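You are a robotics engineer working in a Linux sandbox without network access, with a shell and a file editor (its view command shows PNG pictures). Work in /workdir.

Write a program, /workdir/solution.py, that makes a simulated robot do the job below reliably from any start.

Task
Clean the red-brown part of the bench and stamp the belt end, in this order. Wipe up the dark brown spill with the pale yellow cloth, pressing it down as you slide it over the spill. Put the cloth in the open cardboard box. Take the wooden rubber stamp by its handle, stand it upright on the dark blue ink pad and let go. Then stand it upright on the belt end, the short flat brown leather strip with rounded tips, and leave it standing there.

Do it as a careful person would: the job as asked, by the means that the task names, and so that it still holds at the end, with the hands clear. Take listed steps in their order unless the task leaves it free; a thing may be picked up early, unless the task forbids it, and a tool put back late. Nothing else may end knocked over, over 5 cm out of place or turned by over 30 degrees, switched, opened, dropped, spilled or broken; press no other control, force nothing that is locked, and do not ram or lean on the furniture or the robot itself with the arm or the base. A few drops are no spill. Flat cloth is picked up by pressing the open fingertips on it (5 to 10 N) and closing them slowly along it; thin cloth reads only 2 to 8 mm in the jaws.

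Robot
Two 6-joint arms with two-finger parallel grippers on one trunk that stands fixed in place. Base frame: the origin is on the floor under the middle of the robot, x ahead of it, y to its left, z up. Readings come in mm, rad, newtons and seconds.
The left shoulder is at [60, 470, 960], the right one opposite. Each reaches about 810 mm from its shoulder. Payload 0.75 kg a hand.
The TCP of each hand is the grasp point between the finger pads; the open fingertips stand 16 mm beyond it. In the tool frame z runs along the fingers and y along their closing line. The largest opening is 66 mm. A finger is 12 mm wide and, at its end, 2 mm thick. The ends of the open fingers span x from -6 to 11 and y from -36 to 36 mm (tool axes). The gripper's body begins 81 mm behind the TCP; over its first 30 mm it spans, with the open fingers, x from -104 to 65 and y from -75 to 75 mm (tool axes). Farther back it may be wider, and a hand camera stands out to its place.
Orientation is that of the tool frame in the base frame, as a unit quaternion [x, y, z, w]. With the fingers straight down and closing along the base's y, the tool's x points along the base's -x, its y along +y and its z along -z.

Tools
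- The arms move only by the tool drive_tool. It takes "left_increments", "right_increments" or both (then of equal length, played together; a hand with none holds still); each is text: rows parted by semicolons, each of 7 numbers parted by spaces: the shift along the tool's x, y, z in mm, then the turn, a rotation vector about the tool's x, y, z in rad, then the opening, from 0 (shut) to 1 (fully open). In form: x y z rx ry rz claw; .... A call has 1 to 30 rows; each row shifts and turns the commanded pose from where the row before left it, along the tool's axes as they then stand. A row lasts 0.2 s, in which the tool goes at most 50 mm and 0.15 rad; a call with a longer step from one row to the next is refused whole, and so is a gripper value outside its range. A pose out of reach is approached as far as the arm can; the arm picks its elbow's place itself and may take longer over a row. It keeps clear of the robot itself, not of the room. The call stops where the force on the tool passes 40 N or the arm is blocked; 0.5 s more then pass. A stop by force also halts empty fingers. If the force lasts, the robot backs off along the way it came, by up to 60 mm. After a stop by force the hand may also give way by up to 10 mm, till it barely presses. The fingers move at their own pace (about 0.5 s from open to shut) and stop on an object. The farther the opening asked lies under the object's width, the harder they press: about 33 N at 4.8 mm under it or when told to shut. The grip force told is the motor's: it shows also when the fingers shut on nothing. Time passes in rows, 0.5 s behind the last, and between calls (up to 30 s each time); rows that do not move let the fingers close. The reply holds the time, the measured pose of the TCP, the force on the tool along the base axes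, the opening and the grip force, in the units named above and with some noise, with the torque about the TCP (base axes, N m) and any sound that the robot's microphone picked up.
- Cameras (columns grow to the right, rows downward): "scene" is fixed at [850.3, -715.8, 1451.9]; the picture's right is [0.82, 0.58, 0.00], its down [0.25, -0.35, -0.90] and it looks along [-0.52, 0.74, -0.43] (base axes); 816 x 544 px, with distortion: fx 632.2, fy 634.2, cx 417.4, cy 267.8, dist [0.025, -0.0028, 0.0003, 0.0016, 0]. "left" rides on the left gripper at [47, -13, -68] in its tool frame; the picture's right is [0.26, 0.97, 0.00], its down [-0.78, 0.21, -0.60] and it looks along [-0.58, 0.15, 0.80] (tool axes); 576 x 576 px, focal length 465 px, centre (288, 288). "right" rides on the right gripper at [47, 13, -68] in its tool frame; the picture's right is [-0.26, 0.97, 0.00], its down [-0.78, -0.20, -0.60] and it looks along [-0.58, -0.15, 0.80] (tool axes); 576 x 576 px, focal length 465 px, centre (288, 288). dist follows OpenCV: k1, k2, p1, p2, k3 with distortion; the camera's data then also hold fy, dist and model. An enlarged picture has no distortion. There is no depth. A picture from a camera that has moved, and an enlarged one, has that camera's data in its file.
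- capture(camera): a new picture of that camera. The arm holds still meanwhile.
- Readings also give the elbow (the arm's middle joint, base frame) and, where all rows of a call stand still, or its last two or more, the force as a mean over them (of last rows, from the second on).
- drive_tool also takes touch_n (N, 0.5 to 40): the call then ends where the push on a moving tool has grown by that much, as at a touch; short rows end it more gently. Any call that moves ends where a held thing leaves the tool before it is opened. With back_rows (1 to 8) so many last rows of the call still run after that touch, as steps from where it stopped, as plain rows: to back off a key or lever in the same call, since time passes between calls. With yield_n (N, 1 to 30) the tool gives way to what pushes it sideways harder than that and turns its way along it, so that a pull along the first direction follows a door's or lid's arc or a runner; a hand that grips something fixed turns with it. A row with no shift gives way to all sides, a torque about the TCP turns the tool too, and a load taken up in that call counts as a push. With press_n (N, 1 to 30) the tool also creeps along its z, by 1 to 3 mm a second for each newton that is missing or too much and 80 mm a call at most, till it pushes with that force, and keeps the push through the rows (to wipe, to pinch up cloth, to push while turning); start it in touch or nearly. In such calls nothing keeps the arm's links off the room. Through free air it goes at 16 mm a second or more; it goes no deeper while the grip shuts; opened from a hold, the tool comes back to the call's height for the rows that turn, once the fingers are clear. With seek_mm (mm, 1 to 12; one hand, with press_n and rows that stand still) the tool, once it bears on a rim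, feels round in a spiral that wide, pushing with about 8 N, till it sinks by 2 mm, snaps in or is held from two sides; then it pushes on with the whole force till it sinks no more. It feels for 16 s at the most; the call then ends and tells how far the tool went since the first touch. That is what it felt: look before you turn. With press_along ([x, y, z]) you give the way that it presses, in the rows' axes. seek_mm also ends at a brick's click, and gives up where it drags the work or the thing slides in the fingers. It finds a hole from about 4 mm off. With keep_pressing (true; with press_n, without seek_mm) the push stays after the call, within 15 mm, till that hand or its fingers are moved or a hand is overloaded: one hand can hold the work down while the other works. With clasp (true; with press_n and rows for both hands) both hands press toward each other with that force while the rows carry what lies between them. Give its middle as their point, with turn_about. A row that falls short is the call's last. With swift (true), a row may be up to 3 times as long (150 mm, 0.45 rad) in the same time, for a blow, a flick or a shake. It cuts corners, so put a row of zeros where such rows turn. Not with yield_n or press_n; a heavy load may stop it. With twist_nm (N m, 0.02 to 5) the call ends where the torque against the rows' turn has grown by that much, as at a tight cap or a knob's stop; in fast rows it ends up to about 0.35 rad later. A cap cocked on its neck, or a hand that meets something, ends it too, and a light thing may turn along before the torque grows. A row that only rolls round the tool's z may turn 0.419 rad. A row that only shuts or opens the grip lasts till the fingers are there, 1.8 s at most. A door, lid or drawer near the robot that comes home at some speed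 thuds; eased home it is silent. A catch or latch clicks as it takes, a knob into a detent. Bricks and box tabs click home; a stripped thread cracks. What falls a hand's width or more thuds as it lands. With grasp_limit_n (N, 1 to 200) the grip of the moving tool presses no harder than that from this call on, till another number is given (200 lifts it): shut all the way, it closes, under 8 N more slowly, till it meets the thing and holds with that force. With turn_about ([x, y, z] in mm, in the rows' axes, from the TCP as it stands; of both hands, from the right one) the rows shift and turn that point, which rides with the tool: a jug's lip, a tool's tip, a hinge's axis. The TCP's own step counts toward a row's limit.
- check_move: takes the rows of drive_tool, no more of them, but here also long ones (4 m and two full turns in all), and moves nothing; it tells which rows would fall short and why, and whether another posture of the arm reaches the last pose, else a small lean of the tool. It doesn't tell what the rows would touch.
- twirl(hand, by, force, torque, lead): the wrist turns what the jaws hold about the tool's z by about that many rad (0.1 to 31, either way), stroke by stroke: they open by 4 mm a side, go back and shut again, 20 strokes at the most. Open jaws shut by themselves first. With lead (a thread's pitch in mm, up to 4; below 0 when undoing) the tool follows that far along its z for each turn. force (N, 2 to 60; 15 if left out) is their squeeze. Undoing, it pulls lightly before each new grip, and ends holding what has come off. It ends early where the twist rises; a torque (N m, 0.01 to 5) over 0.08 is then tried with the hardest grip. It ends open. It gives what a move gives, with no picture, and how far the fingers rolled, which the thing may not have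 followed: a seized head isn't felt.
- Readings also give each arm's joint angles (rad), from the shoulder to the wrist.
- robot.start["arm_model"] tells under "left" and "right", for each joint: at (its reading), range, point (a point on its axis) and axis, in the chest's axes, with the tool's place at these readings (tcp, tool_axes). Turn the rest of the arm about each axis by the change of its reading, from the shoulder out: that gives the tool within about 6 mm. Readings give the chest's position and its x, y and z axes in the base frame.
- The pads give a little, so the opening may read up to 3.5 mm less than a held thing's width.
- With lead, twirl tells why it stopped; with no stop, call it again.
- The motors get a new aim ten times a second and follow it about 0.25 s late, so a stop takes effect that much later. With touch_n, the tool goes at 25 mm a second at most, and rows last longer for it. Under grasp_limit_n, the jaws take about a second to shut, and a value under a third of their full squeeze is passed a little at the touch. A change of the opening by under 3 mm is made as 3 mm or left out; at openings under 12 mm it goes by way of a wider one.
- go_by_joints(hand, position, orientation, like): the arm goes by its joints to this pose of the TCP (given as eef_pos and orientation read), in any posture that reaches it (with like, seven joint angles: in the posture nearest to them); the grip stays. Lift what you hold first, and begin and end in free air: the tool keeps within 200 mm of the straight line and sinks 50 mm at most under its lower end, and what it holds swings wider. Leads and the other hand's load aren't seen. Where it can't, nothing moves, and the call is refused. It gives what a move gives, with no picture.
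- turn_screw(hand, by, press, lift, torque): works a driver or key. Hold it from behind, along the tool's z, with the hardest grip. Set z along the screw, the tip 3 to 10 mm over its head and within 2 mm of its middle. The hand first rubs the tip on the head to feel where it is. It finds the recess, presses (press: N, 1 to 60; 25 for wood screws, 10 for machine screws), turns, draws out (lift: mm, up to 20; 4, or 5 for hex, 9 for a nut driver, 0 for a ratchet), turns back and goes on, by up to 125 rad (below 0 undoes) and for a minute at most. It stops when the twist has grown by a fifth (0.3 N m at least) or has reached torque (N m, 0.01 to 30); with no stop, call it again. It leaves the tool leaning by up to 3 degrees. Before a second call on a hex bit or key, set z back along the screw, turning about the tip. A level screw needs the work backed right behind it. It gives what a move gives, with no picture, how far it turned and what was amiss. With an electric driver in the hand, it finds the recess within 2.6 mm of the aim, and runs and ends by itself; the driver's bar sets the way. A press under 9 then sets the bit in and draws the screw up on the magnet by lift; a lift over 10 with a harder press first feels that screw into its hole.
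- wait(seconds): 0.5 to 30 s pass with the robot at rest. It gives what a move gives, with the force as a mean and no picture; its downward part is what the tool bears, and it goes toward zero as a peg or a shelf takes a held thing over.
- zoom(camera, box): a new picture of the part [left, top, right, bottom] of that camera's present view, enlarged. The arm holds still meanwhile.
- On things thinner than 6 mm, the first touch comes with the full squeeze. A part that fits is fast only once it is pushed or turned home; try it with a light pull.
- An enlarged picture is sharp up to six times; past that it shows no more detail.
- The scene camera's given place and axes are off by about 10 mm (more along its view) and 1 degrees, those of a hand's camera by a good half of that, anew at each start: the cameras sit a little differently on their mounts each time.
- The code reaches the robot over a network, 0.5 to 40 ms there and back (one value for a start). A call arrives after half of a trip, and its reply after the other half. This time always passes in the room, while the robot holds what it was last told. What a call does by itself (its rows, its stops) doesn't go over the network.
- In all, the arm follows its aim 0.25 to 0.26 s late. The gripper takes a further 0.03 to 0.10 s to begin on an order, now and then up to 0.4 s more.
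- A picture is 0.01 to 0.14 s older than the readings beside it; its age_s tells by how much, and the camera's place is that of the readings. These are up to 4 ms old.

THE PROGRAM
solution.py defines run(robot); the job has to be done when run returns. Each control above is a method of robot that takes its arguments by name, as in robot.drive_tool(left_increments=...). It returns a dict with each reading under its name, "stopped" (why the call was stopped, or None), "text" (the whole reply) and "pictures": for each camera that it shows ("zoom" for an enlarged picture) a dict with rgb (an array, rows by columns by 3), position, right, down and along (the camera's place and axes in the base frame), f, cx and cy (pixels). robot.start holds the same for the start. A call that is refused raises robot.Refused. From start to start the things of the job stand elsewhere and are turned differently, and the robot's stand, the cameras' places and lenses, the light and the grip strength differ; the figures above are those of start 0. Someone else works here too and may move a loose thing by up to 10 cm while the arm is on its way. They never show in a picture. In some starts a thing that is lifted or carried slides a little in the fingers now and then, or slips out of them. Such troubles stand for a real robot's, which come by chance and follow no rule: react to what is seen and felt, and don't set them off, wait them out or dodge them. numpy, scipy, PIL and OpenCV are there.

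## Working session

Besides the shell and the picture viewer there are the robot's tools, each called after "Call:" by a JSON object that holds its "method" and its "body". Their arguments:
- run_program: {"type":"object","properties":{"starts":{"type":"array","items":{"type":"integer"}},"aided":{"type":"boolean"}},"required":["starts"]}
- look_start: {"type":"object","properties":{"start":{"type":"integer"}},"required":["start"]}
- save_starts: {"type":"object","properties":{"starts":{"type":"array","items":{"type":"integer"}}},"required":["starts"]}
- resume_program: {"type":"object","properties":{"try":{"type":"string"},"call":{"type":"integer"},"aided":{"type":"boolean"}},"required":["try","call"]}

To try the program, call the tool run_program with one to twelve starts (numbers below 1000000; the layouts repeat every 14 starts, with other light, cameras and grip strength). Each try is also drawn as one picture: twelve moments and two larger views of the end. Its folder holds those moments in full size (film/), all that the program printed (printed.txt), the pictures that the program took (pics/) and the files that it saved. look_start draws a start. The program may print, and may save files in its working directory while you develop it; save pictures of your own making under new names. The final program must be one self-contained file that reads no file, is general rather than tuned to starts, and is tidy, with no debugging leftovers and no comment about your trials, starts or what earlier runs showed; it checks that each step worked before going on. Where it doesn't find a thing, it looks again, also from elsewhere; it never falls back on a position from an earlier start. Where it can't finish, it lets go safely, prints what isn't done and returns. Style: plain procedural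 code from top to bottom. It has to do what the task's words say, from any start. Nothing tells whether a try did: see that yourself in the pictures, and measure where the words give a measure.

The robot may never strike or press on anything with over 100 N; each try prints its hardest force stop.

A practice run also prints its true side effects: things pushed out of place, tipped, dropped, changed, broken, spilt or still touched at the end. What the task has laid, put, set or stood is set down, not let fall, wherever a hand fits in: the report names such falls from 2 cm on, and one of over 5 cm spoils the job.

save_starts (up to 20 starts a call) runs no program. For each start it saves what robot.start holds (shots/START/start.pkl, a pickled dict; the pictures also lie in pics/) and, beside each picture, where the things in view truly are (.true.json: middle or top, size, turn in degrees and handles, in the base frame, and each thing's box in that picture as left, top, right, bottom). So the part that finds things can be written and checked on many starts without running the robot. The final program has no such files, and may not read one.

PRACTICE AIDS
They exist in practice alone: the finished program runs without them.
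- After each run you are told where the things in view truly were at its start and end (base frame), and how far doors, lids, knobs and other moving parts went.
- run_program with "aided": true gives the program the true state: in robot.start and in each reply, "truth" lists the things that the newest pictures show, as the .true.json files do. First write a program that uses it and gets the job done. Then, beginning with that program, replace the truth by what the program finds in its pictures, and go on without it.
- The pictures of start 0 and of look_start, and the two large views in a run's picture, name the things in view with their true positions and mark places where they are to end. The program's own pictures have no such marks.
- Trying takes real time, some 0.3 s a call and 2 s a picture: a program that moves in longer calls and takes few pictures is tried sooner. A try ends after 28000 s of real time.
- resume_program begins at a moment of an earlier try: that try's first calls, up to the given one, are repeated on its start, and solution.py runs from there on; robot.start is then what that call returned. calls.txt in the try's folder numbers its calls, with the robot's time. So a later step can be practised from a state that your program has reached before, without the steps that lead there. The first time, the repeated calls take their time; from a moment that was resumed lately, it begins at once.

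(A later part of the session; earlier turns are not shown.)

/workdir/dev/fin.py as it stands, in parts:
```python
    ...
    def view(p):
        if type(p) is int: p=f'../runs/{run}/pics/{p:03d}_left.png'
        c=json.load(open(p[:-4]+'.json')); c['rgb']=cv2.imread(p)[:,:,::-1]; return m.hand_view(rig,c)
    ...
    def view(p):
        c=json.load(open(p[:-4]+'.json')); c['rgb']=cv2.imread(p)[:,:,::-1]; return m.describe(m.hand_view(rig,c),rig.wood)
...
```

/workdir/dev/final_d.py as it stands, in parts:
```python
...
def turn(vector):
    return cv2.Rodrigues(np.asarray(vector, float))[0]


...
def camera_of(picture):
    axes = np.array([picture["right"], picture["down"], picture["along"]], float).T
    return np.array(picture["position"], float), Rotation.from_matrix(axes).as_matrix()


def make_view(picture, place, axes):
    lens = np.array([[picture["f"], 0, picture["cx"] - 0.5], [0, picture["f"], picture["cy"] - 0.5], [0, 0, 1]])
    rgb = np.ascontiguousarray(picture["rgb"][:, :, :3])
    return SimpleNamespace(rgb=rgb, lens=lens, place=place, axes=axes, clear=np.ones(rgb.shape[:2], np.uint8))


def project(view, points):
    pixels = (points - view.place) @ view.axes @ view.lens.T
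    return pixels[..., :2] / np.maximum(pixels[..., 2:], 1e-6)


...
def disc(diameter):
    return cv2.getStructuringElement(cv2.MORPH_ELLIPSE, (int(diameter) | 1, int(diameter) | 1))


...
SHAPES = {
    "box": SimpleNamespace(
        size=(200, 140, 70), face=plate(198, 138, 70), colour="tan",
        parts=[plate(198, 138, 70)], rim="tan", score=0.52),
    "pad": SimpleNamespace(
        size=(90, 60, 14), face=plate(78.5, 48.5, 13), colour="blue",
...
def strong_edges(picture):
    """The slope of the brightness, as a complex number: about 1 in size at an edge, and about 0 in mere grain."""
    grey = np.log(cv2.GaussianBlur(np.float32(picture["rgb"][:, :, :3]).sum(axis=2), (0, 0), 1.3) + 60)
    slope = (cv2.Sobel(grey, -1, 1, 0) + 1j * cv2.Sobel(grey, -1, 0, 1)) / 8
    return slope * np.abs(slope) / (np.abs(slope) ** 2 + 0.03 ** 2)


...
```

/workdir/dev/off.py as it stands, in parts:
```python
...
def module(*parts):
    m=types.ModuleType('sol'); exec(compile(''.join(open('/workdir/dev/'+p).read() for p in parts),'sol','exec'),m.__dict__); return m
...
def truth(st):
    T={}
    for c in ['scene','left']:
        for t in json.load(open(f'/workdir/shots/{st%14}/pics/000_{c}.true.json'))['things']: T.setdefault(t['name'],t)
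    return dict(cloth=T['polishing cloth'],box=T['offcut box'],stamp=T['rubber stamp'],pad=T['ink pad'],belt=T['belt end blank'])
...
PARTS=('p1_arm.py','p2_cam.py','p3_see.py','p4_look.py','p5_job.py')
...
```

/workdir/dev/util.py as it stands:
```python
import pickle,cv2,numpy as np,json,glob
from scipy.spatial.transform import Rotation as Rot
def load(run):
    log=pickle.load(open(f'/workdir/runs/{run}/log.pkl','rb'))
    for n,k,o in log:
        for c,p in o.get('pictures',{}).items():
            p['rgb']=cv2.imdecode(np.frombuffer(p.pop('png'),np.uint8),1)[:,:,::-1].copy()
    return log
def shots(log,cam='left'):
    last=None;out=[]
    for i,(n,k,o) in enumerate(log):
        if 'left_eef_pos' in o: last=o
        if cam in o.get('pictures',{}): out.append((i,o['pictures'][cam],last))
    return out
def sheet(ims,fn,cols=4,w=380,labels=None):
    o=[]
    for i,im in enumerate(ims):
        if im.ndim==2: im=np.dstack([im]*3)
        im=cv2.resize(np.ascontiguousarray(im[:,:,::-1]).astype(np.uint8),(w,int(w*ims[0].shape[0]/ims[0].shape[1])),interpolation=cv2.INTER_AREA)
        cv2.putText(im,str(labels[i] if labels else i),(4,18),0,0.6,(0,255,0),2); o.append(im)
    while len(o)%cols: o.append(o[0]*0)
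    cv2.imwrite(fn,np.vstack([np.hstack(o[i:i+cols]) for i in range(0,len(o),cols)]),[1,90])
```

```bash
cd /workdir/dev; cat pk2.py; ls ../runs/031_start439590/pics/*.png | wc -l; ls ../runs/031_start439590/pics/*.png | xargs -n1 basename | tr '\n' ' '; echo; cut -c1-150 ../runs/031_start439590/calls.txt | sed -n 55,150p
```

```text
# pk2.py out run first last: all pictures of a run's pics/ in that range of numbers
import sys,glob,cv2,numpy as np
from util import sheet
P=[p for p in sorted(glob.glob(f'../runs/{sys.argv[2]}/pics/*.png')) if int(sys.argv[3])<=int(p.split('/')[-1][:3])<=int(sys.argv[4])]
sheet([cv2.resize(cv2.imread(p),(576,576))[:,:,::-1] for p in P],sys.argv[1],6 if len(P)>12 else 4,260 if len(P)>12 else 380,[p.split('/')[-1][:3] for p in P])
64
000_left.png 000_right.png 000_scene.png 003_left.png 007_left.png 010_left.png 014_left.png 017_left.png 021_left.png 024_left.png 028_left.png 034_left.png 067_left.png 071_scene.png 081_left.png 084_left.png 091_scene.png 096_scene.png 103_left.png 106_left.png 111_left.png 114_left.png 117_left.png 121_left.png 124_left.png 127_left.png 131_left.png 134_left.png 137_left.png 140_left.png 144_left.png 147_left.png 150_left.png 154_left.png 157_left.png 160_left.png 163_left.png 167_left.png 170_left.png 173_left.png 176_left.png 180_left.png 183_left.png 186_left.png 189_left.png 193_left.png 196_left.png 199_left.png 202_left.png 206_left.png 209_left.png 212_left.png 215_left.png 218_left.png 222_left.png 225_left.png 228_left.png 231_left.png 234_left.png 238_left.png 241_left.png 244_left.png 247_left.png 250_left.png 
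55 111.0 s wait
56 111.0 s capture
57 113.5 s drive_tool
58 114.6 s drive_tool
59 117.1 s drive_tool
60 118.9 s drive_tool
61 121.4 s drive_tool
62 123.4 s drive_tool
63 124.4 s wait
64 124.4 s capture
65 125.7 s drive_tool
66 126.7 s wait
67 126.7 s capture
68 128.8 s drive_tool
69 129.5 s drive_tool
70 130.2 s drive_tool
71 131.6 s drive_tool
72 133.1 s wait
73 133.1 s capture
74 149.5 s drive_tool
75 151.6 s drive_tool
76 153.1 s wait
77 153.1 s capture
78 156.3 s drive_tool
79 159.2 s drive_tool
80 160.8 s drive_tool
81 163.1 s drive_tool
82 164.2 s wait
83 164.2 s capture
84 167.3 s drive_tool
85 168.3 s wait
86 168.4 s capture
87 169.2 s drive_tool
88 170.7 s drive_tool
89 171.8 s wait
90 171.8 s capture
91 174.8 s drive_tool
92 175.9 s wait
93 175.9 s capture
94 177.4 s drive_tool
95 178.4 s wait
96 178.5 s capture
97 180.0 s drive_tool
98 181.0 s wait
99 181.0 s capture
100 182.6 s drive_tool
101 183.6 s wait
102 183.6 s capture
103 186.0 s drive_tool
104 187.0 s wait
105 187.0 s capture
106 190.0 s drive_tool
107 191.0 s wait
108 191.0 s capture
109 192.6 s drive_tool
110 193.6 s wait
111 193.6 s capture
112 196.0 s drive_tool
113 197.0 s wait
114 197.1 s capture
115 198.6 s drive_tool
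116 199.6 s wait
117 199.6 s capture
118 201.2 s drive_tool
119 202.2 s wait
120 202.2 s capture
121 203.8 s drive_tool
122 204.8 s wait
123 204.8 s capture
124 207.2 s drive_tool
125 208.2 s wait
126 208.2 s capture
127 211.2 s drive_tool
128 212.2 s wait
129 212.2 s capture
130 213.7 s drive_tool
131 214.8 s wait
132 214.8 s capture
133 219.2 s drive_tool
134 220.3 s wait
135 220.3 s capture
136 221.8 s drive_tool
137 222.8 s wait
138 222.9 s capture
139 224.4 s drive_tool
140 225.4 s wait
141 225.5 s capture
142 227.0 s drive_tool
143 228.0 s wait
144 228.1 s capture
145 230.5 s drive_tool
146 231.5 s wait
147 231.6 s capture
148 234.5 s drive_tool
149 235.5 s wait
150 235.5 s capture
```

View /workdir/runs/031_start439590/film.png

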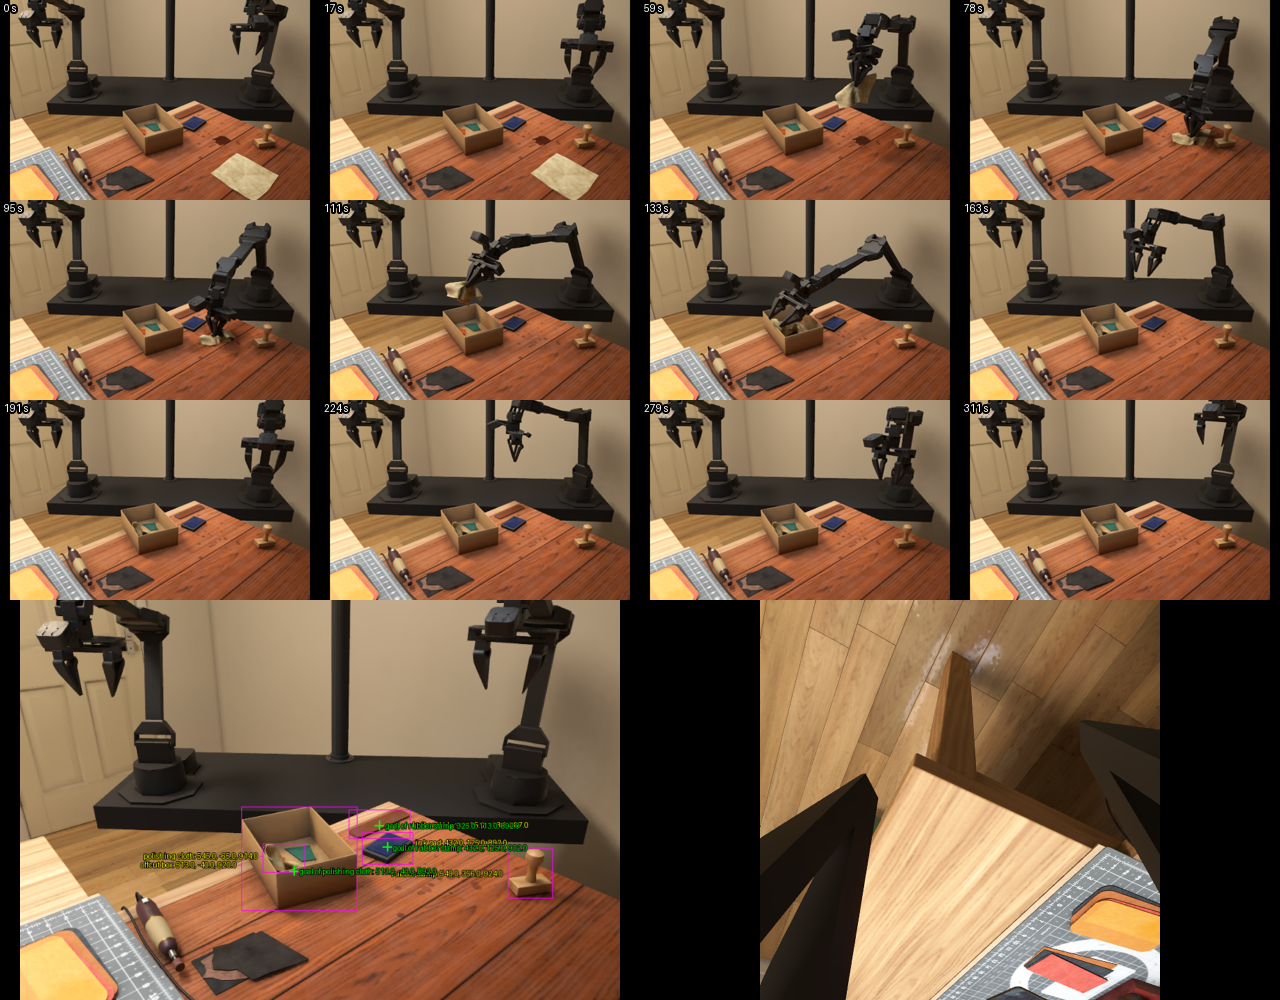

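```bash
cd /workdir/dev; python pk2.py a.jpg 031_start439590 67 117; cat fin.py
```

```text
# offline rig for a try of a tidy build (needs shots/<start>)
from off import *
def rig_of(m,run):
    start=pickle.load(open(f'../shots/{run.split("start")[1]}/start.pkl','rb')); rig=m.make_rig(types.SimpleNamespace(start=start))
    def view(p):
        if type(p) is int: p=f'../runs/{run}/pics/{p:03d}_left.png'
        c=json.load(open(p[:-4]+'.json')); c['rgb']=cv2.imread(p)[:,:,::-1]; return m.hand_view(rig,c)
    V=[view(p) for p in sorted(glob.glob(f'../runs/{run}/pics/*_left.png'))[:8]]
    assert m.calibrate(rig,V); V=[m.describe(v,rig.wood) for v in V]; m.map_worktop(rig,V)
    for n in ["stamp","box","pad","belt","cloth","spill"]: rig.things[n]=m.search(rig,V,n)
    return rig,lambda i:m.describe(view(i),rig.wood)
def cached_rig(m,run):
    f=f'cache/{run}.pkl'
    if not os.path.exists(f):
        rig,_=rig_of(m,run); pickle.dump({k:v for k,v in vars(rig).items() if k not in ('robot','scene','reading')},open(f,'wb'))
    start=pickle.load(open(f'../shots/{run.split("start")[1]}/start.pkl','rb'))
    rig=types.SimpleNamespace(**pickle.load(open(f,'rb')),reading=start,robot=types.SimpleNamespace(start=start))
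    def view(p):
        c=json.load(open(p[:-4]+'.json')); c['rgb']=cv2.imread(p)[:,:,::-1]; return m.describe(m.hand_view(rig,c),rig.wood)
    return rig,view,sorted(glob.glob(f'../runs/{run}/pics/*_left.png'))
FIN=[d[8:] for d in sorted(glob.glob('../runs/02[146]_start*')) if '590886' not in d]
```

View /workdir/dev/a.jpg

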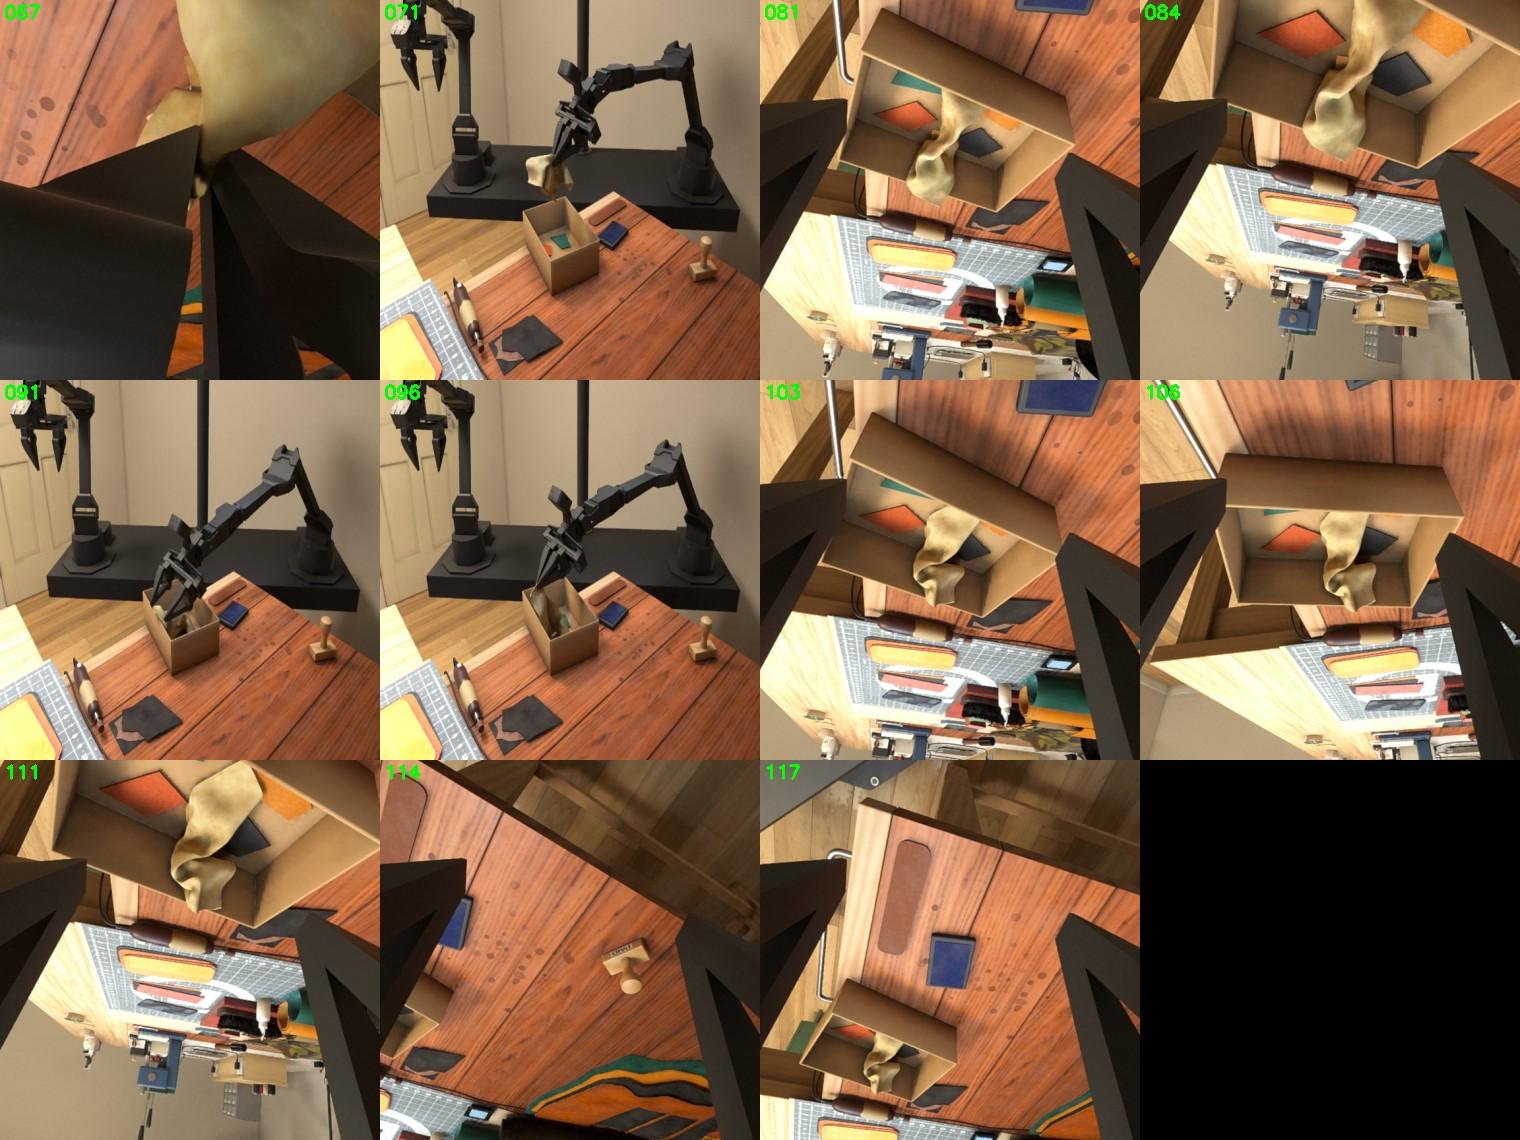

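```bash
cd /workdir/dev; ls ../runs/031_start439590; cat > t40.py <<'EOF'
import sys,glob,cv2,numpy as np
from util import sheet
ims=[];lab=[]
for d in sorted(glob.glob(f'../runs/{sys.argv[2]}_start*')):
    P=sorted(glob.glob(d+'/pics/*.png')); k=[i for i,p in enumerate(P) if 'scene' in p and not p.split('/')[-1].startswith('000')]
    if not k: continue
    nxt=[p for p in P[k[0]:] if 'left' in p]
    if not nxt: continue
    ims.append(np.ascontiguousarray(cv2.imread(nxt[0])[:400,90:490,::-1])); lab.append(d.split('start')[1])
sheet(ims,sys.argv[1],6,260,lab)
EOF
python t40.py a.jpg '0[23][1]'; python t40.py b.jpg '02[46]'
```

```text
calls.txt
film
film.png
pics
printed.txt
solution.py
```

View /workdir/dev/a.jpg

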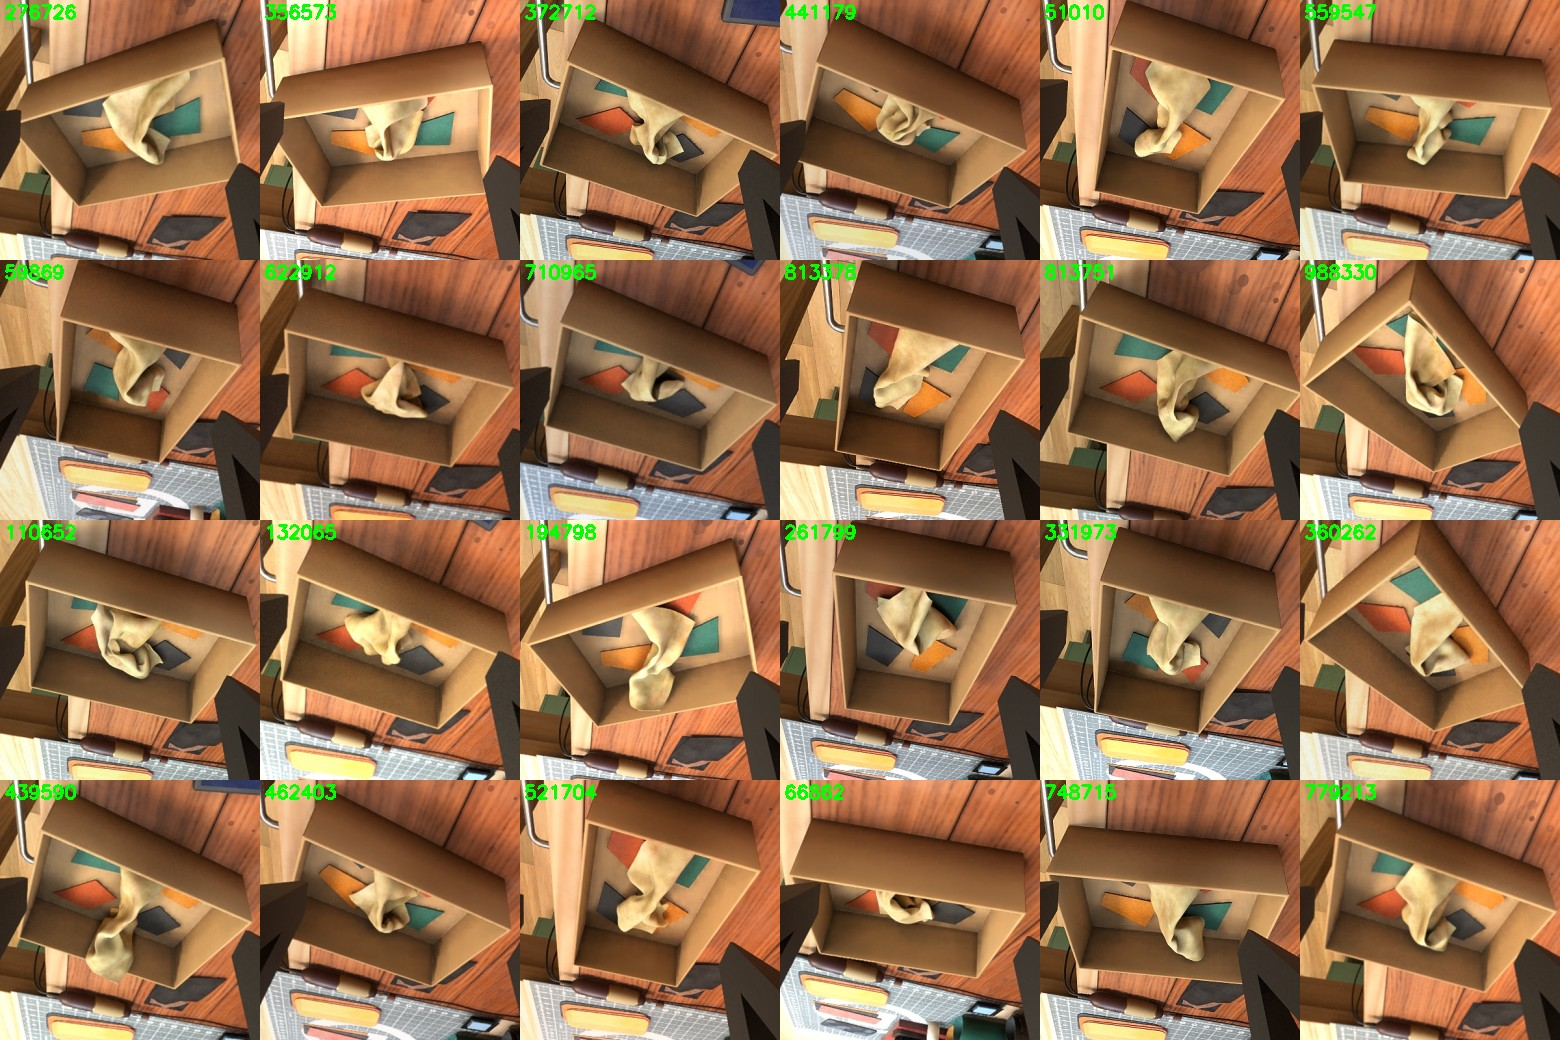

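View /workdir/dev/b.jpg

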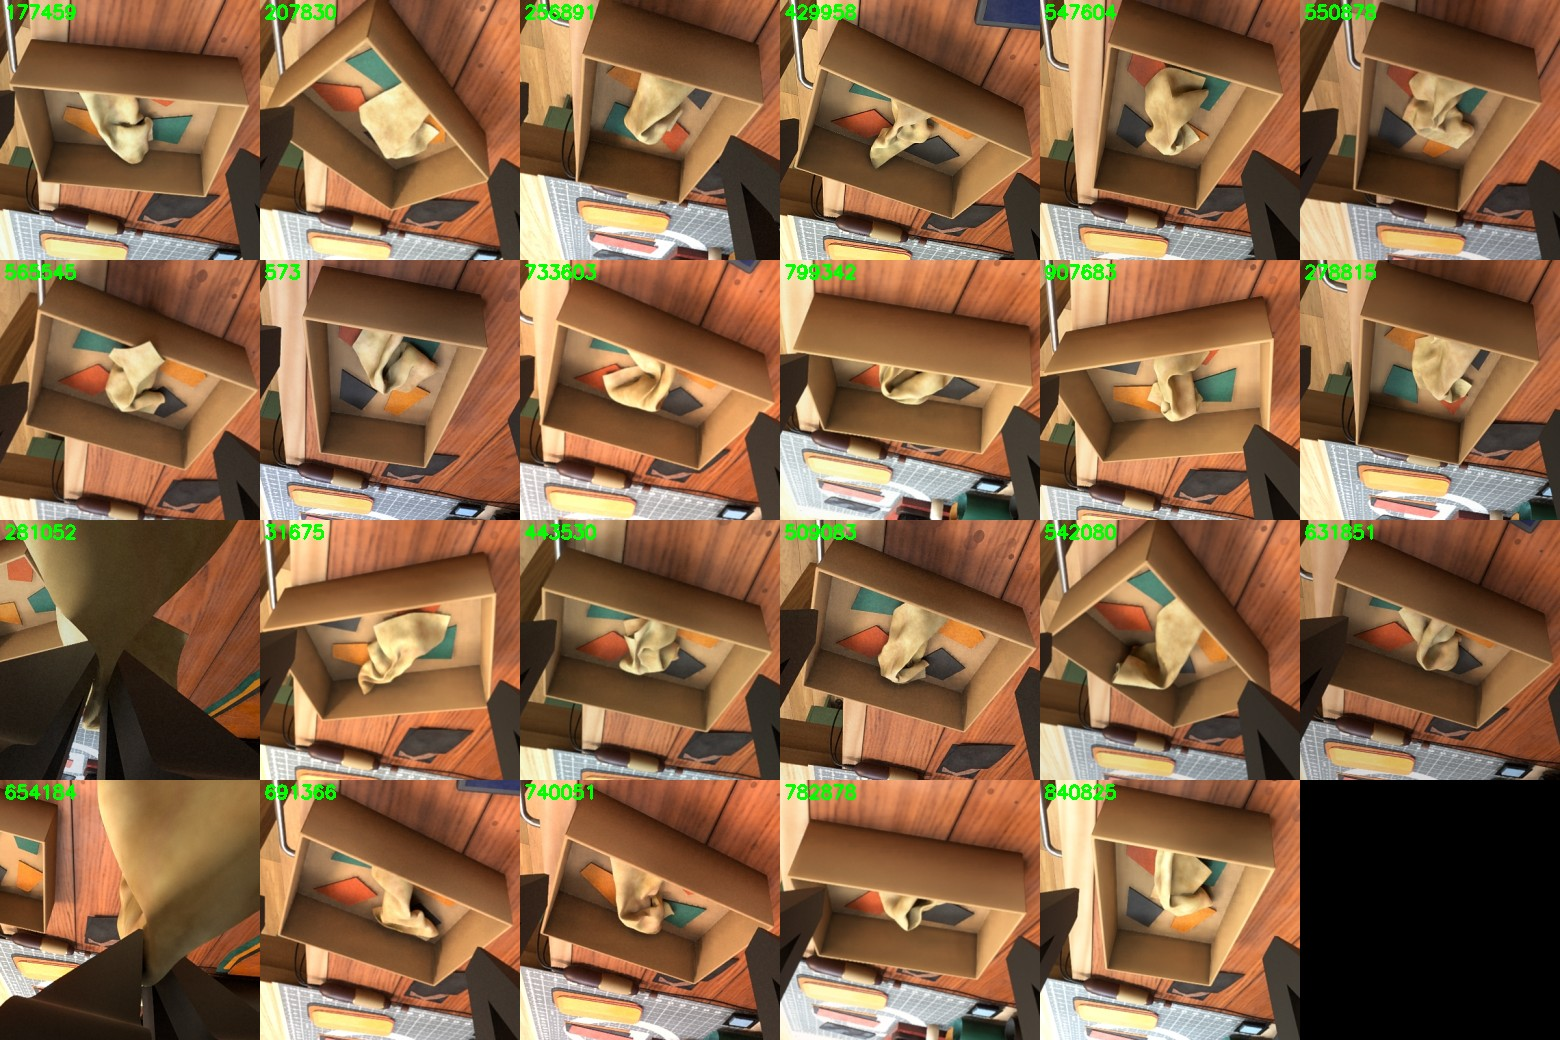

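```bash
cd /workdir/dev
for d in ../runs/0{17,18,19,2?,3?}_start*; do n=$(ls $d/pics/*scene.png 2>/dev/null| wc -l); [ $n -gt 2 ] && echo $d $(ls $d/pics/*scene.png | xargs -n1 basename | cut -c1-3 | tr '\n' ' '); done; cat off.py; cat util.py; cat b.sh bi.sh final.py; cat inject.py; grep -n "note(\|spy(" p5_job.py
```

```text
../runs/018_start2 000 109 146
../runs/019_start1 000 091 096 110 115 129 134 152 156 179 183
../runs/019_start2 000 090 095 114 119 123 129
../runs/019_start6 000 089 094 098
../runs/020_start0 000 092 099
../runs/020_start12 000 090 097
../runs/020_start8 000 089 096
../runs/026_start281052 000 071 140
../runs/026_start654184 000 071 079 087
../runs/031_start439590 000 071 091 096
# offline helpers: calibrate from a logged run
from util import *
import time,os,types,sys
np.set_printoptions(suppress=True,linewidth=200,precision=2)
def module(*parts):
    m=types.ModuleType('sol'); exec(compile(''.join(open('/workdir/dev/'+p).read() for p in parts),'sol','exec'),m.__dict__); return m
SURV={i:('007' if i in (1,8,9) else '008')+f'_start{i}' for i in range(14)}
def truth(st):
    T={}
    for c in ['scene','left']:
        for t in json.load(open(f'/workdir/shots/{st%14}/pics/000_{c}.true.json'))['things']: T.setdefault(t['name'],t)
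    return dict(cloth=T['polishing cloth'],box=T['offcut box'],stamp=T['rubber stamp'],pad=T['ink pad'],belt=T['belt end blank'])
def rig_views(m,run,n=8):
    L=load(run); rig=m.make_rig(types.SimpleNamespace(start=L[0][2])); V=[]
    for i,p,r in shots(L)[:n]:
        rig.reading=r; V.append(m.hand_view(rig,p))
    m.calibrate(rig,V)
    return L,rig,V
S2={s:('009' if s in (15,26) else '010')+f'_start{s}' for s in range(15,29)}
def cached(s): return pickle.load(open(f'/workdir/dev/cache/{s}.pkl','rb'))
def draw(m,v,shape,place,axes,im=None,col=(0,255,0)):
    im=v.rgb.copy() if im is None else im
    P=m.evidence(v,shape,place,axes)
    if not P: return im
    P=P[0]
    for q in m.project(v,P): 
        if abs(q).max()<3000: cv2.circle(im,(int(q[0]*16),int(q[1]*16)),14,col,-1,cv2.LINE_AA,4)
    return im
def yawof(axes): return np.degrees(np.arctan2(axes[1,0],axes[0,0]))
PARTS=('p1_arm.py','p2_cam.py','p3_see.py','p4_look.py','p5_job.py')
def replay(m,run):
    """-> L, at(i) giving (rig as at picture i, view)"""
    L=load(run); S,inland=pickle.load(open(f'/workdir/runs/{run}/states.pkl','rb'))
    def at(i,cal=None):
        rig=types.SimpleNamespace(**pickle.loads(S[i])); rig.inland=inland; rig.scene=None; rig.robot=types.SimpleNamespace(start=L[0][2])
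        last=pickle.loads(S[max(S)])
        if rig.wood is None:
            for k in ('offsets','mount','bench','wood'): setattr(rig,k,last[k])
        rig.reading=[o for n,k,o in L[:i+1] if 'left_eef_pos' in o][-1]
        p=L[i][2]['pictures'].get('left')
        return rig,(m.describe(m.hand_view(rig,p),rig.wood) if p else None)
    return L,at
import pickle,cv2,numpy as np,json,glob
from scipy.spatial.transform import Rotation as Rot
def load(run):
    log=pickle.load(open(f'/workdir/runs/{run}/log.pkl','rb'))
    for n,k,o in log:
        for c,p in o.get('pictures',{}).items():
            p['rgb']=cv2.imdecode(np.frombuffer(p.pop('png'),np.uint8),1)[:,:,::-1].copy()
    return log
def shots(log,cam='left'):
    last=None;out=[]
    for i,(n,k,o) in enumerate(log):
        if 'left_eef_pos' in o: last=o
        if cam in o.get('pictures',{}): out.append((i,o['pictures'][cam],last))
    return out
def sheet(ims,fn,cols=4,w=380,labels=None):
    o=[]
    for i,im in enumerate(ims):
        if im.ndim==2: im=np.dstack([im]*3)
        im=cv2.resize(np.ascontiguousarray(im[:,:,::-1]).astype(np.uint8),(w,int(w*ims[0].shape[0]/ims[0].shape[1])),interpolation=cv2.INTER_AREA)
        cv2.putText(im,str(labels[i] if labels else i),(4,18),0,0.6,(0,255,0),2); o.append(im)
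    while len(o)%cols: o.append(o[0]*0)
    cv2.imwrite(fn,np.vstack([np.hstack(o[i:i+cols]) for i in range(0,len(o),cols)]),[1,90])
cd /workdir/dev && ./build.sh p1_arm.py p2_cam.py p3_see.py p4_look.py p5_job.py logwrap.py
#!/bin/bash
# bi.sh 'table'  -> dev build with injected faults
cd /workdir/dev; sed "s/FAULT_TABLE/$1/" inject.py > tmp_inject.py; ./build.sh p1_arm.py p2_cam.py p3_see.py p4_look.py p5_job.py logwrap.py tmp_inject.py
# tidy build: the parts without their note()/spy() lines
import re,ast
parts=[re.sub(r'(?m)^ *(note|spy)\(.*\n','',open(p).read()).strip('\n') for p in 'p1_arm.py p2_cam.py p3_see.py p4_look.py p5_job.py'.split()]
s='\n\n\n'.join(parts)+'\n'
open('../solution.py','w').write(s); t=ast.parse(s)
print(len(s.splitlines()),'lines; long:',[i+1 for i,l in enumerate(s.splitlines()) if len(l)>120])
loads={n.id for n in ast.walk(t) if isinstance(n,ast.Name) and isinstance(n.ctx,ast.Load)}
top=[n.name for n in t.body if isinstance(n,(ast.FunctionDef,ast.ClassDef))]+[x.id for n in t.body if isinstance(n,ast.Assign) for x in ast.walk(n) if isinstance(x,ast.Name) and isinstance(x.ctx,ast.Store)]+[a.asname or a.name for n in t.body if isinstance(n,(ast.Import,ast.ImportFrom)) for a in n.names]
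print('unused top:',[n for n in top if n not in loads])
import builtins
for f in [n for n in t.body if isinstance(n,ast.FunctionDef)]:
    L={n.id for n in ast.walk(f) if isinstance(n,ast.Name) and isinstance(n.ctx,ast.Load)}
    S={n.id for n in ast.walk(f) if isinstance(n,ast.Name) and isinstance(n.ctx,ast.Store)}|{a.arg for n in ast.walk(f) if isinstance(n,ast.arguments) for a in n.args+([n.vararg] if n.vararg else [])+([n.kwarg] if n.kwarg else [])}|{n.name for n in ast.walk(f) if isinstance(n,(ast.FunctionDef,ast.ExceptHandler)) and n is not f and n.name}
    if S-L-{'_'}: print('unused in',f.name,S-L)
    if L-S-set(top)-set(dir(builtins)): print('UNDEFINED in',f.name,L-S-set(top)-set(dir(builtins)))

# ---- fault injection (development only) ----
import inspect as _ins, os as _os
_drive = drive; _CNT = {}; _FAULTS = []
_TABLE = FAULT_TABLE
def drive(rig, rows, **options):
    chain = '>'.join(f.function for f in _ins.stack()[1:8][::-1])
    for f in list(_FAULTS):
        pat, n, part, *tilt = f
        if rig.load and pat in chain:
            _CNT[f] = _CNT.get(f, 0) + 1
            if _CNT[f] == n:
                _FAULTS.remove(f)
                k = max(1, int(len(rows) * part)); op = 0.2 if rig.load == 'cloth' else 0.55
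                _say('INJECT', f, k, len(rows))
                rr = rows[:k][-26:] ; rest = rows[:k][:-26]
                if rest: _drive(rig, rest, **options)
                if tilt: rr = rr[-18:] + [[0, 0, 0, 0, tilt[0] * 0.13, 0, 0]] * 5 + [[0] * 6 + [1]] * 3 + [[0, 0, -30, 0, 0, 0, 1]] * 2
                else: rr = rr + [[*r[:6], op] for r in rows[k:k + 2]] + [[0] * 6 + [op]] * 2
                load, rig.load = rig.load, None
                _drive(rig, rr); _drive(rig, [[0] * 7] * 3); rig.load = load
                try:
                    take_reading(rig, rig.reading)
                finally:
                    spy(rig, np.r_[hand_pose(rig)[0][:2], rig.bench + 40], 170)
                return 'injected'
    return _drive(rig, rows, **options)
_run2 = run
def run(robot):
    _CNT.clear()
    key = int(round(sum(robot.start['left_eef_pos']) * 10 + sum(robot.start['right_eef_pos']) * 70))
    _FAULTS[:] = [t[(key // 7 ** i) % len(t)] for i, t in enumerate(_TABLE)]
    print('faults', _FAULTS)
    _run2(robot)
_SH = {}
def _shift(rig, name, d, tag):
    if tag not in _SH and (_KEY[0] >> len(tag)) % 3:
        _SH[tag] = 1; _say('SHIFT', tag, name); t = rig.things[name]; t.place = t.place + d
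        if hasattr(t, 'places'): t.places = t.places + d
        return True
_KEY = [0]
_pp, _lib, _ts, _run3 = plan_pinch, lower_into_box, take_stamp, run
def plan_pinch(rig, cloth, spare):
    _shift(rig, 'cloth', np.array([-45., 75, 0]), 'c'); return _pp(rig, cloth, spare)
def lower_into_box(rig):
    if _shift(rig, 'box', np.array([-60., 60, 0]), 'bo'): rig.scene = {**rig.scene, 'rgb': np.roll(rig.scene['rgb'], (-20, 25), (0, 1))}
    return _lib(rig)
def take_stamp(rig, tool):
    _shift(rig, 'stamp', np.array([-50., 40, 0]), 'sta')
    ok = _ts(rig, tool)
    if ok:
        if support(rig, rig.things['stamp'].place) > rig.bench + 8: _shift(rig, 'belt', np.array([25., -25, 0]), 'belt1')
        else: _shift(rig, 'pad', np.array([30., 25, 0]), 'pad1')
    return ok
def run(robot):
    _SH.clear(); _KEY[0] = int(round(sum(robot.start['left_eef_pos']) * 130 + sum(robot.start['right_eef_pos']) * 770)); _run3(robot)
    print('shifted', list(_SH))
23:    note("plan", _, gap, *[value for value in (plan if type(plan) is tuple else [plan]) if np.size(value) < 10])
73:        note("pinched", hand_pose(rig)[0] - tcp)
102:        note("wipe option", beyond, cost, gap)
118:    note("wiped", level[2], hand_pose(rig)[0] - tcps[-1])
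119:    spy(rig, tcps[0])
134:        note("left", part, len(places) * GRID ** 2)
188:            note("down", hand_pose(rig)[0] - tcp)
189:            spy(rig, box.place + 70 * UP, 170)
195:        note("box again", found and found.place - box.place, found and found.score)
211:        note("in box", inside, outside and outside.place)
252:    note("off " + name, np.array(off), stamp.score, target.score)
322:        note("stamp at", above, found and found.place - stamp.place, found and found.score, found and found.seen)
329:    note("gripped", rig.held[0])
349:    note("held", tool.T @ (found.place - tcp) - rig.held[0], np.degrees(turn_between(axes, found.axes)), found.score, found.seen)
378:    note("hover", hand_pose(rig)[0] - tcp)
385:    note("target", found.place - last.place, found.score / last.score, found.seen, found.colour)
401:    note("set", hand_pose(rig)[0] + tool @ rig.held[0] - place)
403:    spy(rig, place + 30 * UP, 70)
413:    note("after stamp", stamp and stamp.place - rig.things["stamp"].place, stamp and stamp.score, stamp and stamp.seen)
479:        note("survey", rig.bench, *[thing.place for thing in rig.things.values()])
```

Call:
{"method": "save_starts", "body": {"starts": [439590,194798,748715]}}

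```text
shots/439590: start.pkl, pics/000_scene.true.json, pics/000_right.true.json, pics/000_left.true.json
shots/194798: start.pkl, pics/000_scene.true.json, pics/000_right.true.json, pics/000_left.true.json
shots/748715: start.pkl, pics/000_scene.true.json, pics/000_right.true.json, pics/000_left.true.json
```

```bash
cd /workdir/dev; cat > t41.py <<'EOF'
import sys,glob,json,cv2,numpy as np
from util import sheet
R={'019_start1':[91,96,110,115,129,134,152,156,179,183],'019_start2':[90,95,114,119,123,129],'019_start6':[89,94,98],'031_start439590':[71,91,96]}
ims=[];lab=[]
for r,I in R.items():
    for i in I:
        f=f'../runs/{r}/pics/{i:03d}_scene.png'; c=json.load(open(f[:-4]+'.json')); c=c.get('camera',c)
        p=np.array([500,-20,950.])-c['position']; z=p@c['along']; u=int(c['cx']+c['f']*(p@c['right'])/z); v=int(c['cy']+c['f']*(p@c['down'])/z)
        im=cv2.imread(f)[:,:,::-1]; ims.append(cv2.getRectSubPix(np.ascontiguousarray(im),(220,220),(u,v))); lab.append(f'{r[9:]}:{i}')
sheet(ims,'a.jpg',6,260,lab)
EOF
python t41.py; grep -n "scene\|rim\|pinch" ../runs/019_start1/notes.txt | head -20
```

```text
10:#32 t61 pinched [6.96, 3.93, 2.33] | w 2.3 4.4 F [1.7, -1.1, 13.6] 
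28:#77 t143 pinched [-0.58, -2.56, 37.62] | w 0.0 24.3 F [-16.0, 19.2, -7.5] 
34:#94 t167 pinched [-1.64, -2.38, 35.9] | w 0.0 25.9 F [-15.8, 20.7, -8.3] 
41:#117 t204 pinched [-99.59, 9.86, 127.65] | w 66.0 0.1 F [0.4, 0.9, -8.0] 
47:#132 t222 pinched [-0.9, -2.66, 39.98] | w 0.0 23.2 F [-11.7, 14.4, -5.9] 
59:#164 t262 pinched [-101.4, 6.77, 128.66] | w 65.7 0.0 F [0.4, -0.4, -6.9] 
```

View /workdir/dev/a.jpg

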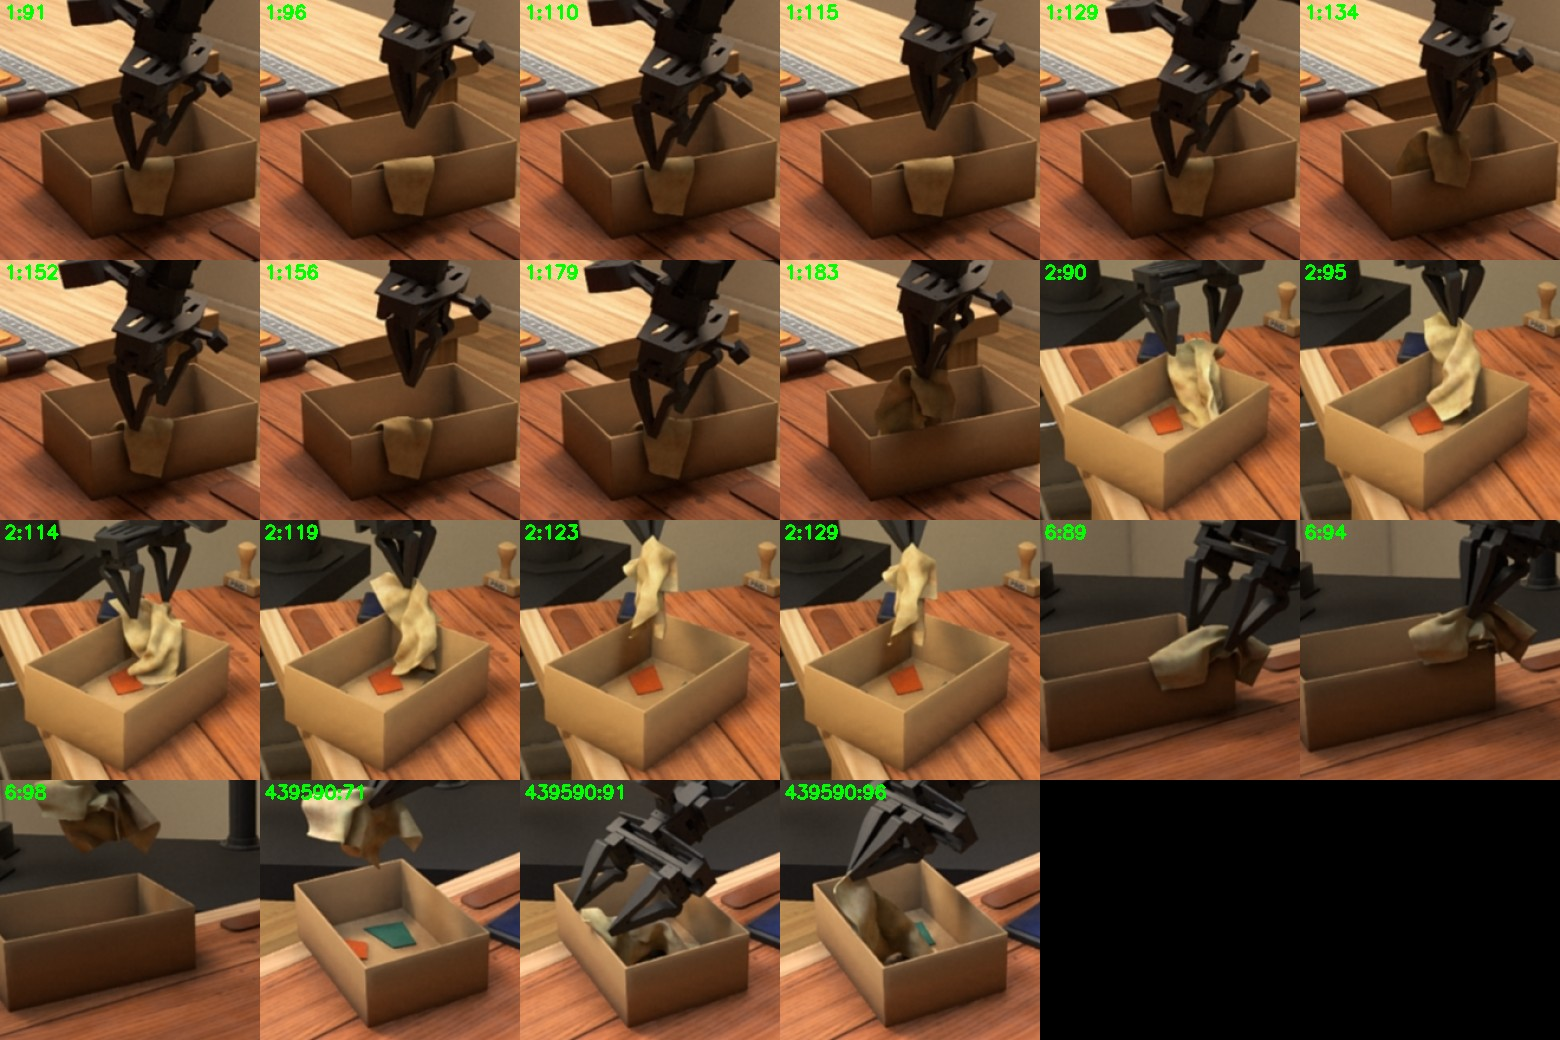

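```bash
cd /workdir/dev; cat > t42.py <<'EOF'
from off import *
m=module(*[p for p in PARTS]); m.note=m.spy=lambda *a:None
R={'019_start1':[(91,96),(110,115),(129,134),(152,156),(179,183)],'019_start2':[(90,95),(114,119)],'019_start6':[(89,94)],'031_start439590':[(91,96)]}
def pic(r,i):
    f=f'../runs/{r}/pics/{i:03d}_scene.png'; c=json.load(open(f[:-4]+'.json')); c=c.get('camera',c); c['rgb']=cv2.imread(f)[:,:,::-1].copy(); return c
face=m.SHAPES['box'].face
for r,pairs in R.items():
    b=truth(int(r.split('start')[1]))['box']; place=np.r_[b['middle'][:2],885]; yaw=[v for k,v in b.items() if 'turn' in k][0]; axes=m.turn(m.UP*np.radians(yaw))
    for i,j in pairs:
        A,B,Z=pic(r,i),pic(r,j),pic(r,0); view=m.make_view(A,*m.camera_of(A)); out=[]
        def hull(lo,hi): return cv2.fillConvexPoly(np.zeros_like(view.clear),cv2.convexHull(np.int32(m.project(view,place+np.vstack([face*[1,1,hi/70],face*[1,1,lo/70]])@axes.T))),1)
        full=hull(0,70)
        # a lifted box: its picture shifted up by 35 mm
        L=dict(B); dy=int(round((m.project(view,place)-m.project(view,place+35*m.UP))[1])); big=cv2.dilate(full,m.disc(15)); L['rgb']=B['rgb'].copy()
        side=np.roll(B['rgb'],-60,0); L['rgb'][big>0]=side[big>0]; up=np.roll(big,-dy,0)>0; L['rgb'][up]=np.roll(B['rgb'],-dy,0)[up]
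        for name,ins in [('full',full>0),('low',hull(-15,10)>0),('front',(hull(-15,70)>0)&(hull(70,70)==0)),('front2',(hull(-20,70)>0)&(hull(55,70)==0))]:
            k=lambda P,Q:(lambda o,n:np.vdot(o,n).real/(np.vdot(o,o).real+1))(m.strong_edges(P)[ins],m.strong_edges(Q)[ins])
            out.append(f'{name} {k(A,B):.2f} ref0 {k(Z,B):.2f} lifted {k(A,L):.2f}')
        print(r[9:],i,' | '.join(out))
EOF
python t42.py
```

```text
Traceback (most recent call last):
  File "/workdir/dev/t42.py", line 8, in <module>
    b=truth(int(r.split('start')[1]))['box']; place=np.r_[b['middle'][:2],885]; yaw=[v for k,v in b.items() if 'turn' in k][0]; axes=m.turn(m.UP*np.radians(yaw))
                                                          ~^^^^^^^^^^
KeyError: 'middle'
```

```bash
cd /workdir/dev; python -c "
from off import *
print(truth(1)['box'])"
```

```text
{'name': 'offcut box', 'centre': [466.0, -12.0, 920.0], 'size': [200.0, 140.0, 70.0], 'yaw': 35.0, 'tilt': 0, 'foot_top_z': [885.0, 955.0], 'box': [306, 287, 489, 404]}
```

```bash
cd /workdir/dev; sed -i "s/b\['middle'\]/b['centre']/; s/yaw=\[v for k,v in b.items() if 'turn' in k\]\[0\]/yaw=b['yaw']/" t42.py; python t42.py
```

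```text
1 91 full 0.66 ref0 0.81 lifted -0.01 | low 0.90 ref0 0.72 lifted -0.04 | front 0.93 ref0 0.78 lifted 0.02 | front2 0.98 ref0 0.82 lifted 0.09
1 110 full 0.66 ref0 0.81 lifted -0.01 | low 0.90 ref0 0.73 lifted -0.05 | front 0.93 ref0 0.78 lifted 0.01 | front2 0.97 ref0 0.82 lifted 0.08
1 129 full 0.39 ref0 0.67 lifted 0.10 | low 0.48 ref0 0.54 lifted -0.04 | front 0.56 ref0 0.59 lifted 0.02 | front2 0.65 ref0 0.65 lifted 0.09
1 152 full 0.64 ref0 0.68 lifted 0.01 | low 0.85 ref0 0.54 lifted -0.05 | front 0.90 ref0 0.61 lifted 0.01 | front2 0.94 ref0 0.67 lifted 0.10
1 179 full 0.27 ref0 0.27 lifted 0.03 | low 0.34 ref0 0.15 lifted -0.06 | front 0.37 ref0 0.19 lifted -0.03 | front2 0.50 ref0 0.34 lifted 0.04
2 90 full 0.53 ref0 0.77 lifted 0.09 | low 0.62 ref0 0.79 lifted 0.15 | front 0.80 ref0 0.86 lifted 0.23 | front2 0.89 ref0 0.91 lifted 0.47
2 114 full 0.49 ref0 0.80 lifted 0.05 | low 0.64 ref0 0.85 lifted 0.14 | front 0.81 ref0 0.90 lifted 0.21 | front2 0.91 ref0 0.93 lifted 0.47
6 89 full 0.59 ref0 0.83 lifted 0.05 | low 0.83 ref0 0.95 lifted 0.13 | front 0.78 ref0 0.93 lifted 0.11 | front2 0.85 ref0 0.96 lifted 0.20
439590 91 full 0.39 ref0 0.66 lifted 0.03 | low 0.58 ref0 0.70 lifted -0.00 | front 0.92 ref0 0.92 lifted -0.07 | front2 0.93 ref0 0.93 lifted -0.10
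```

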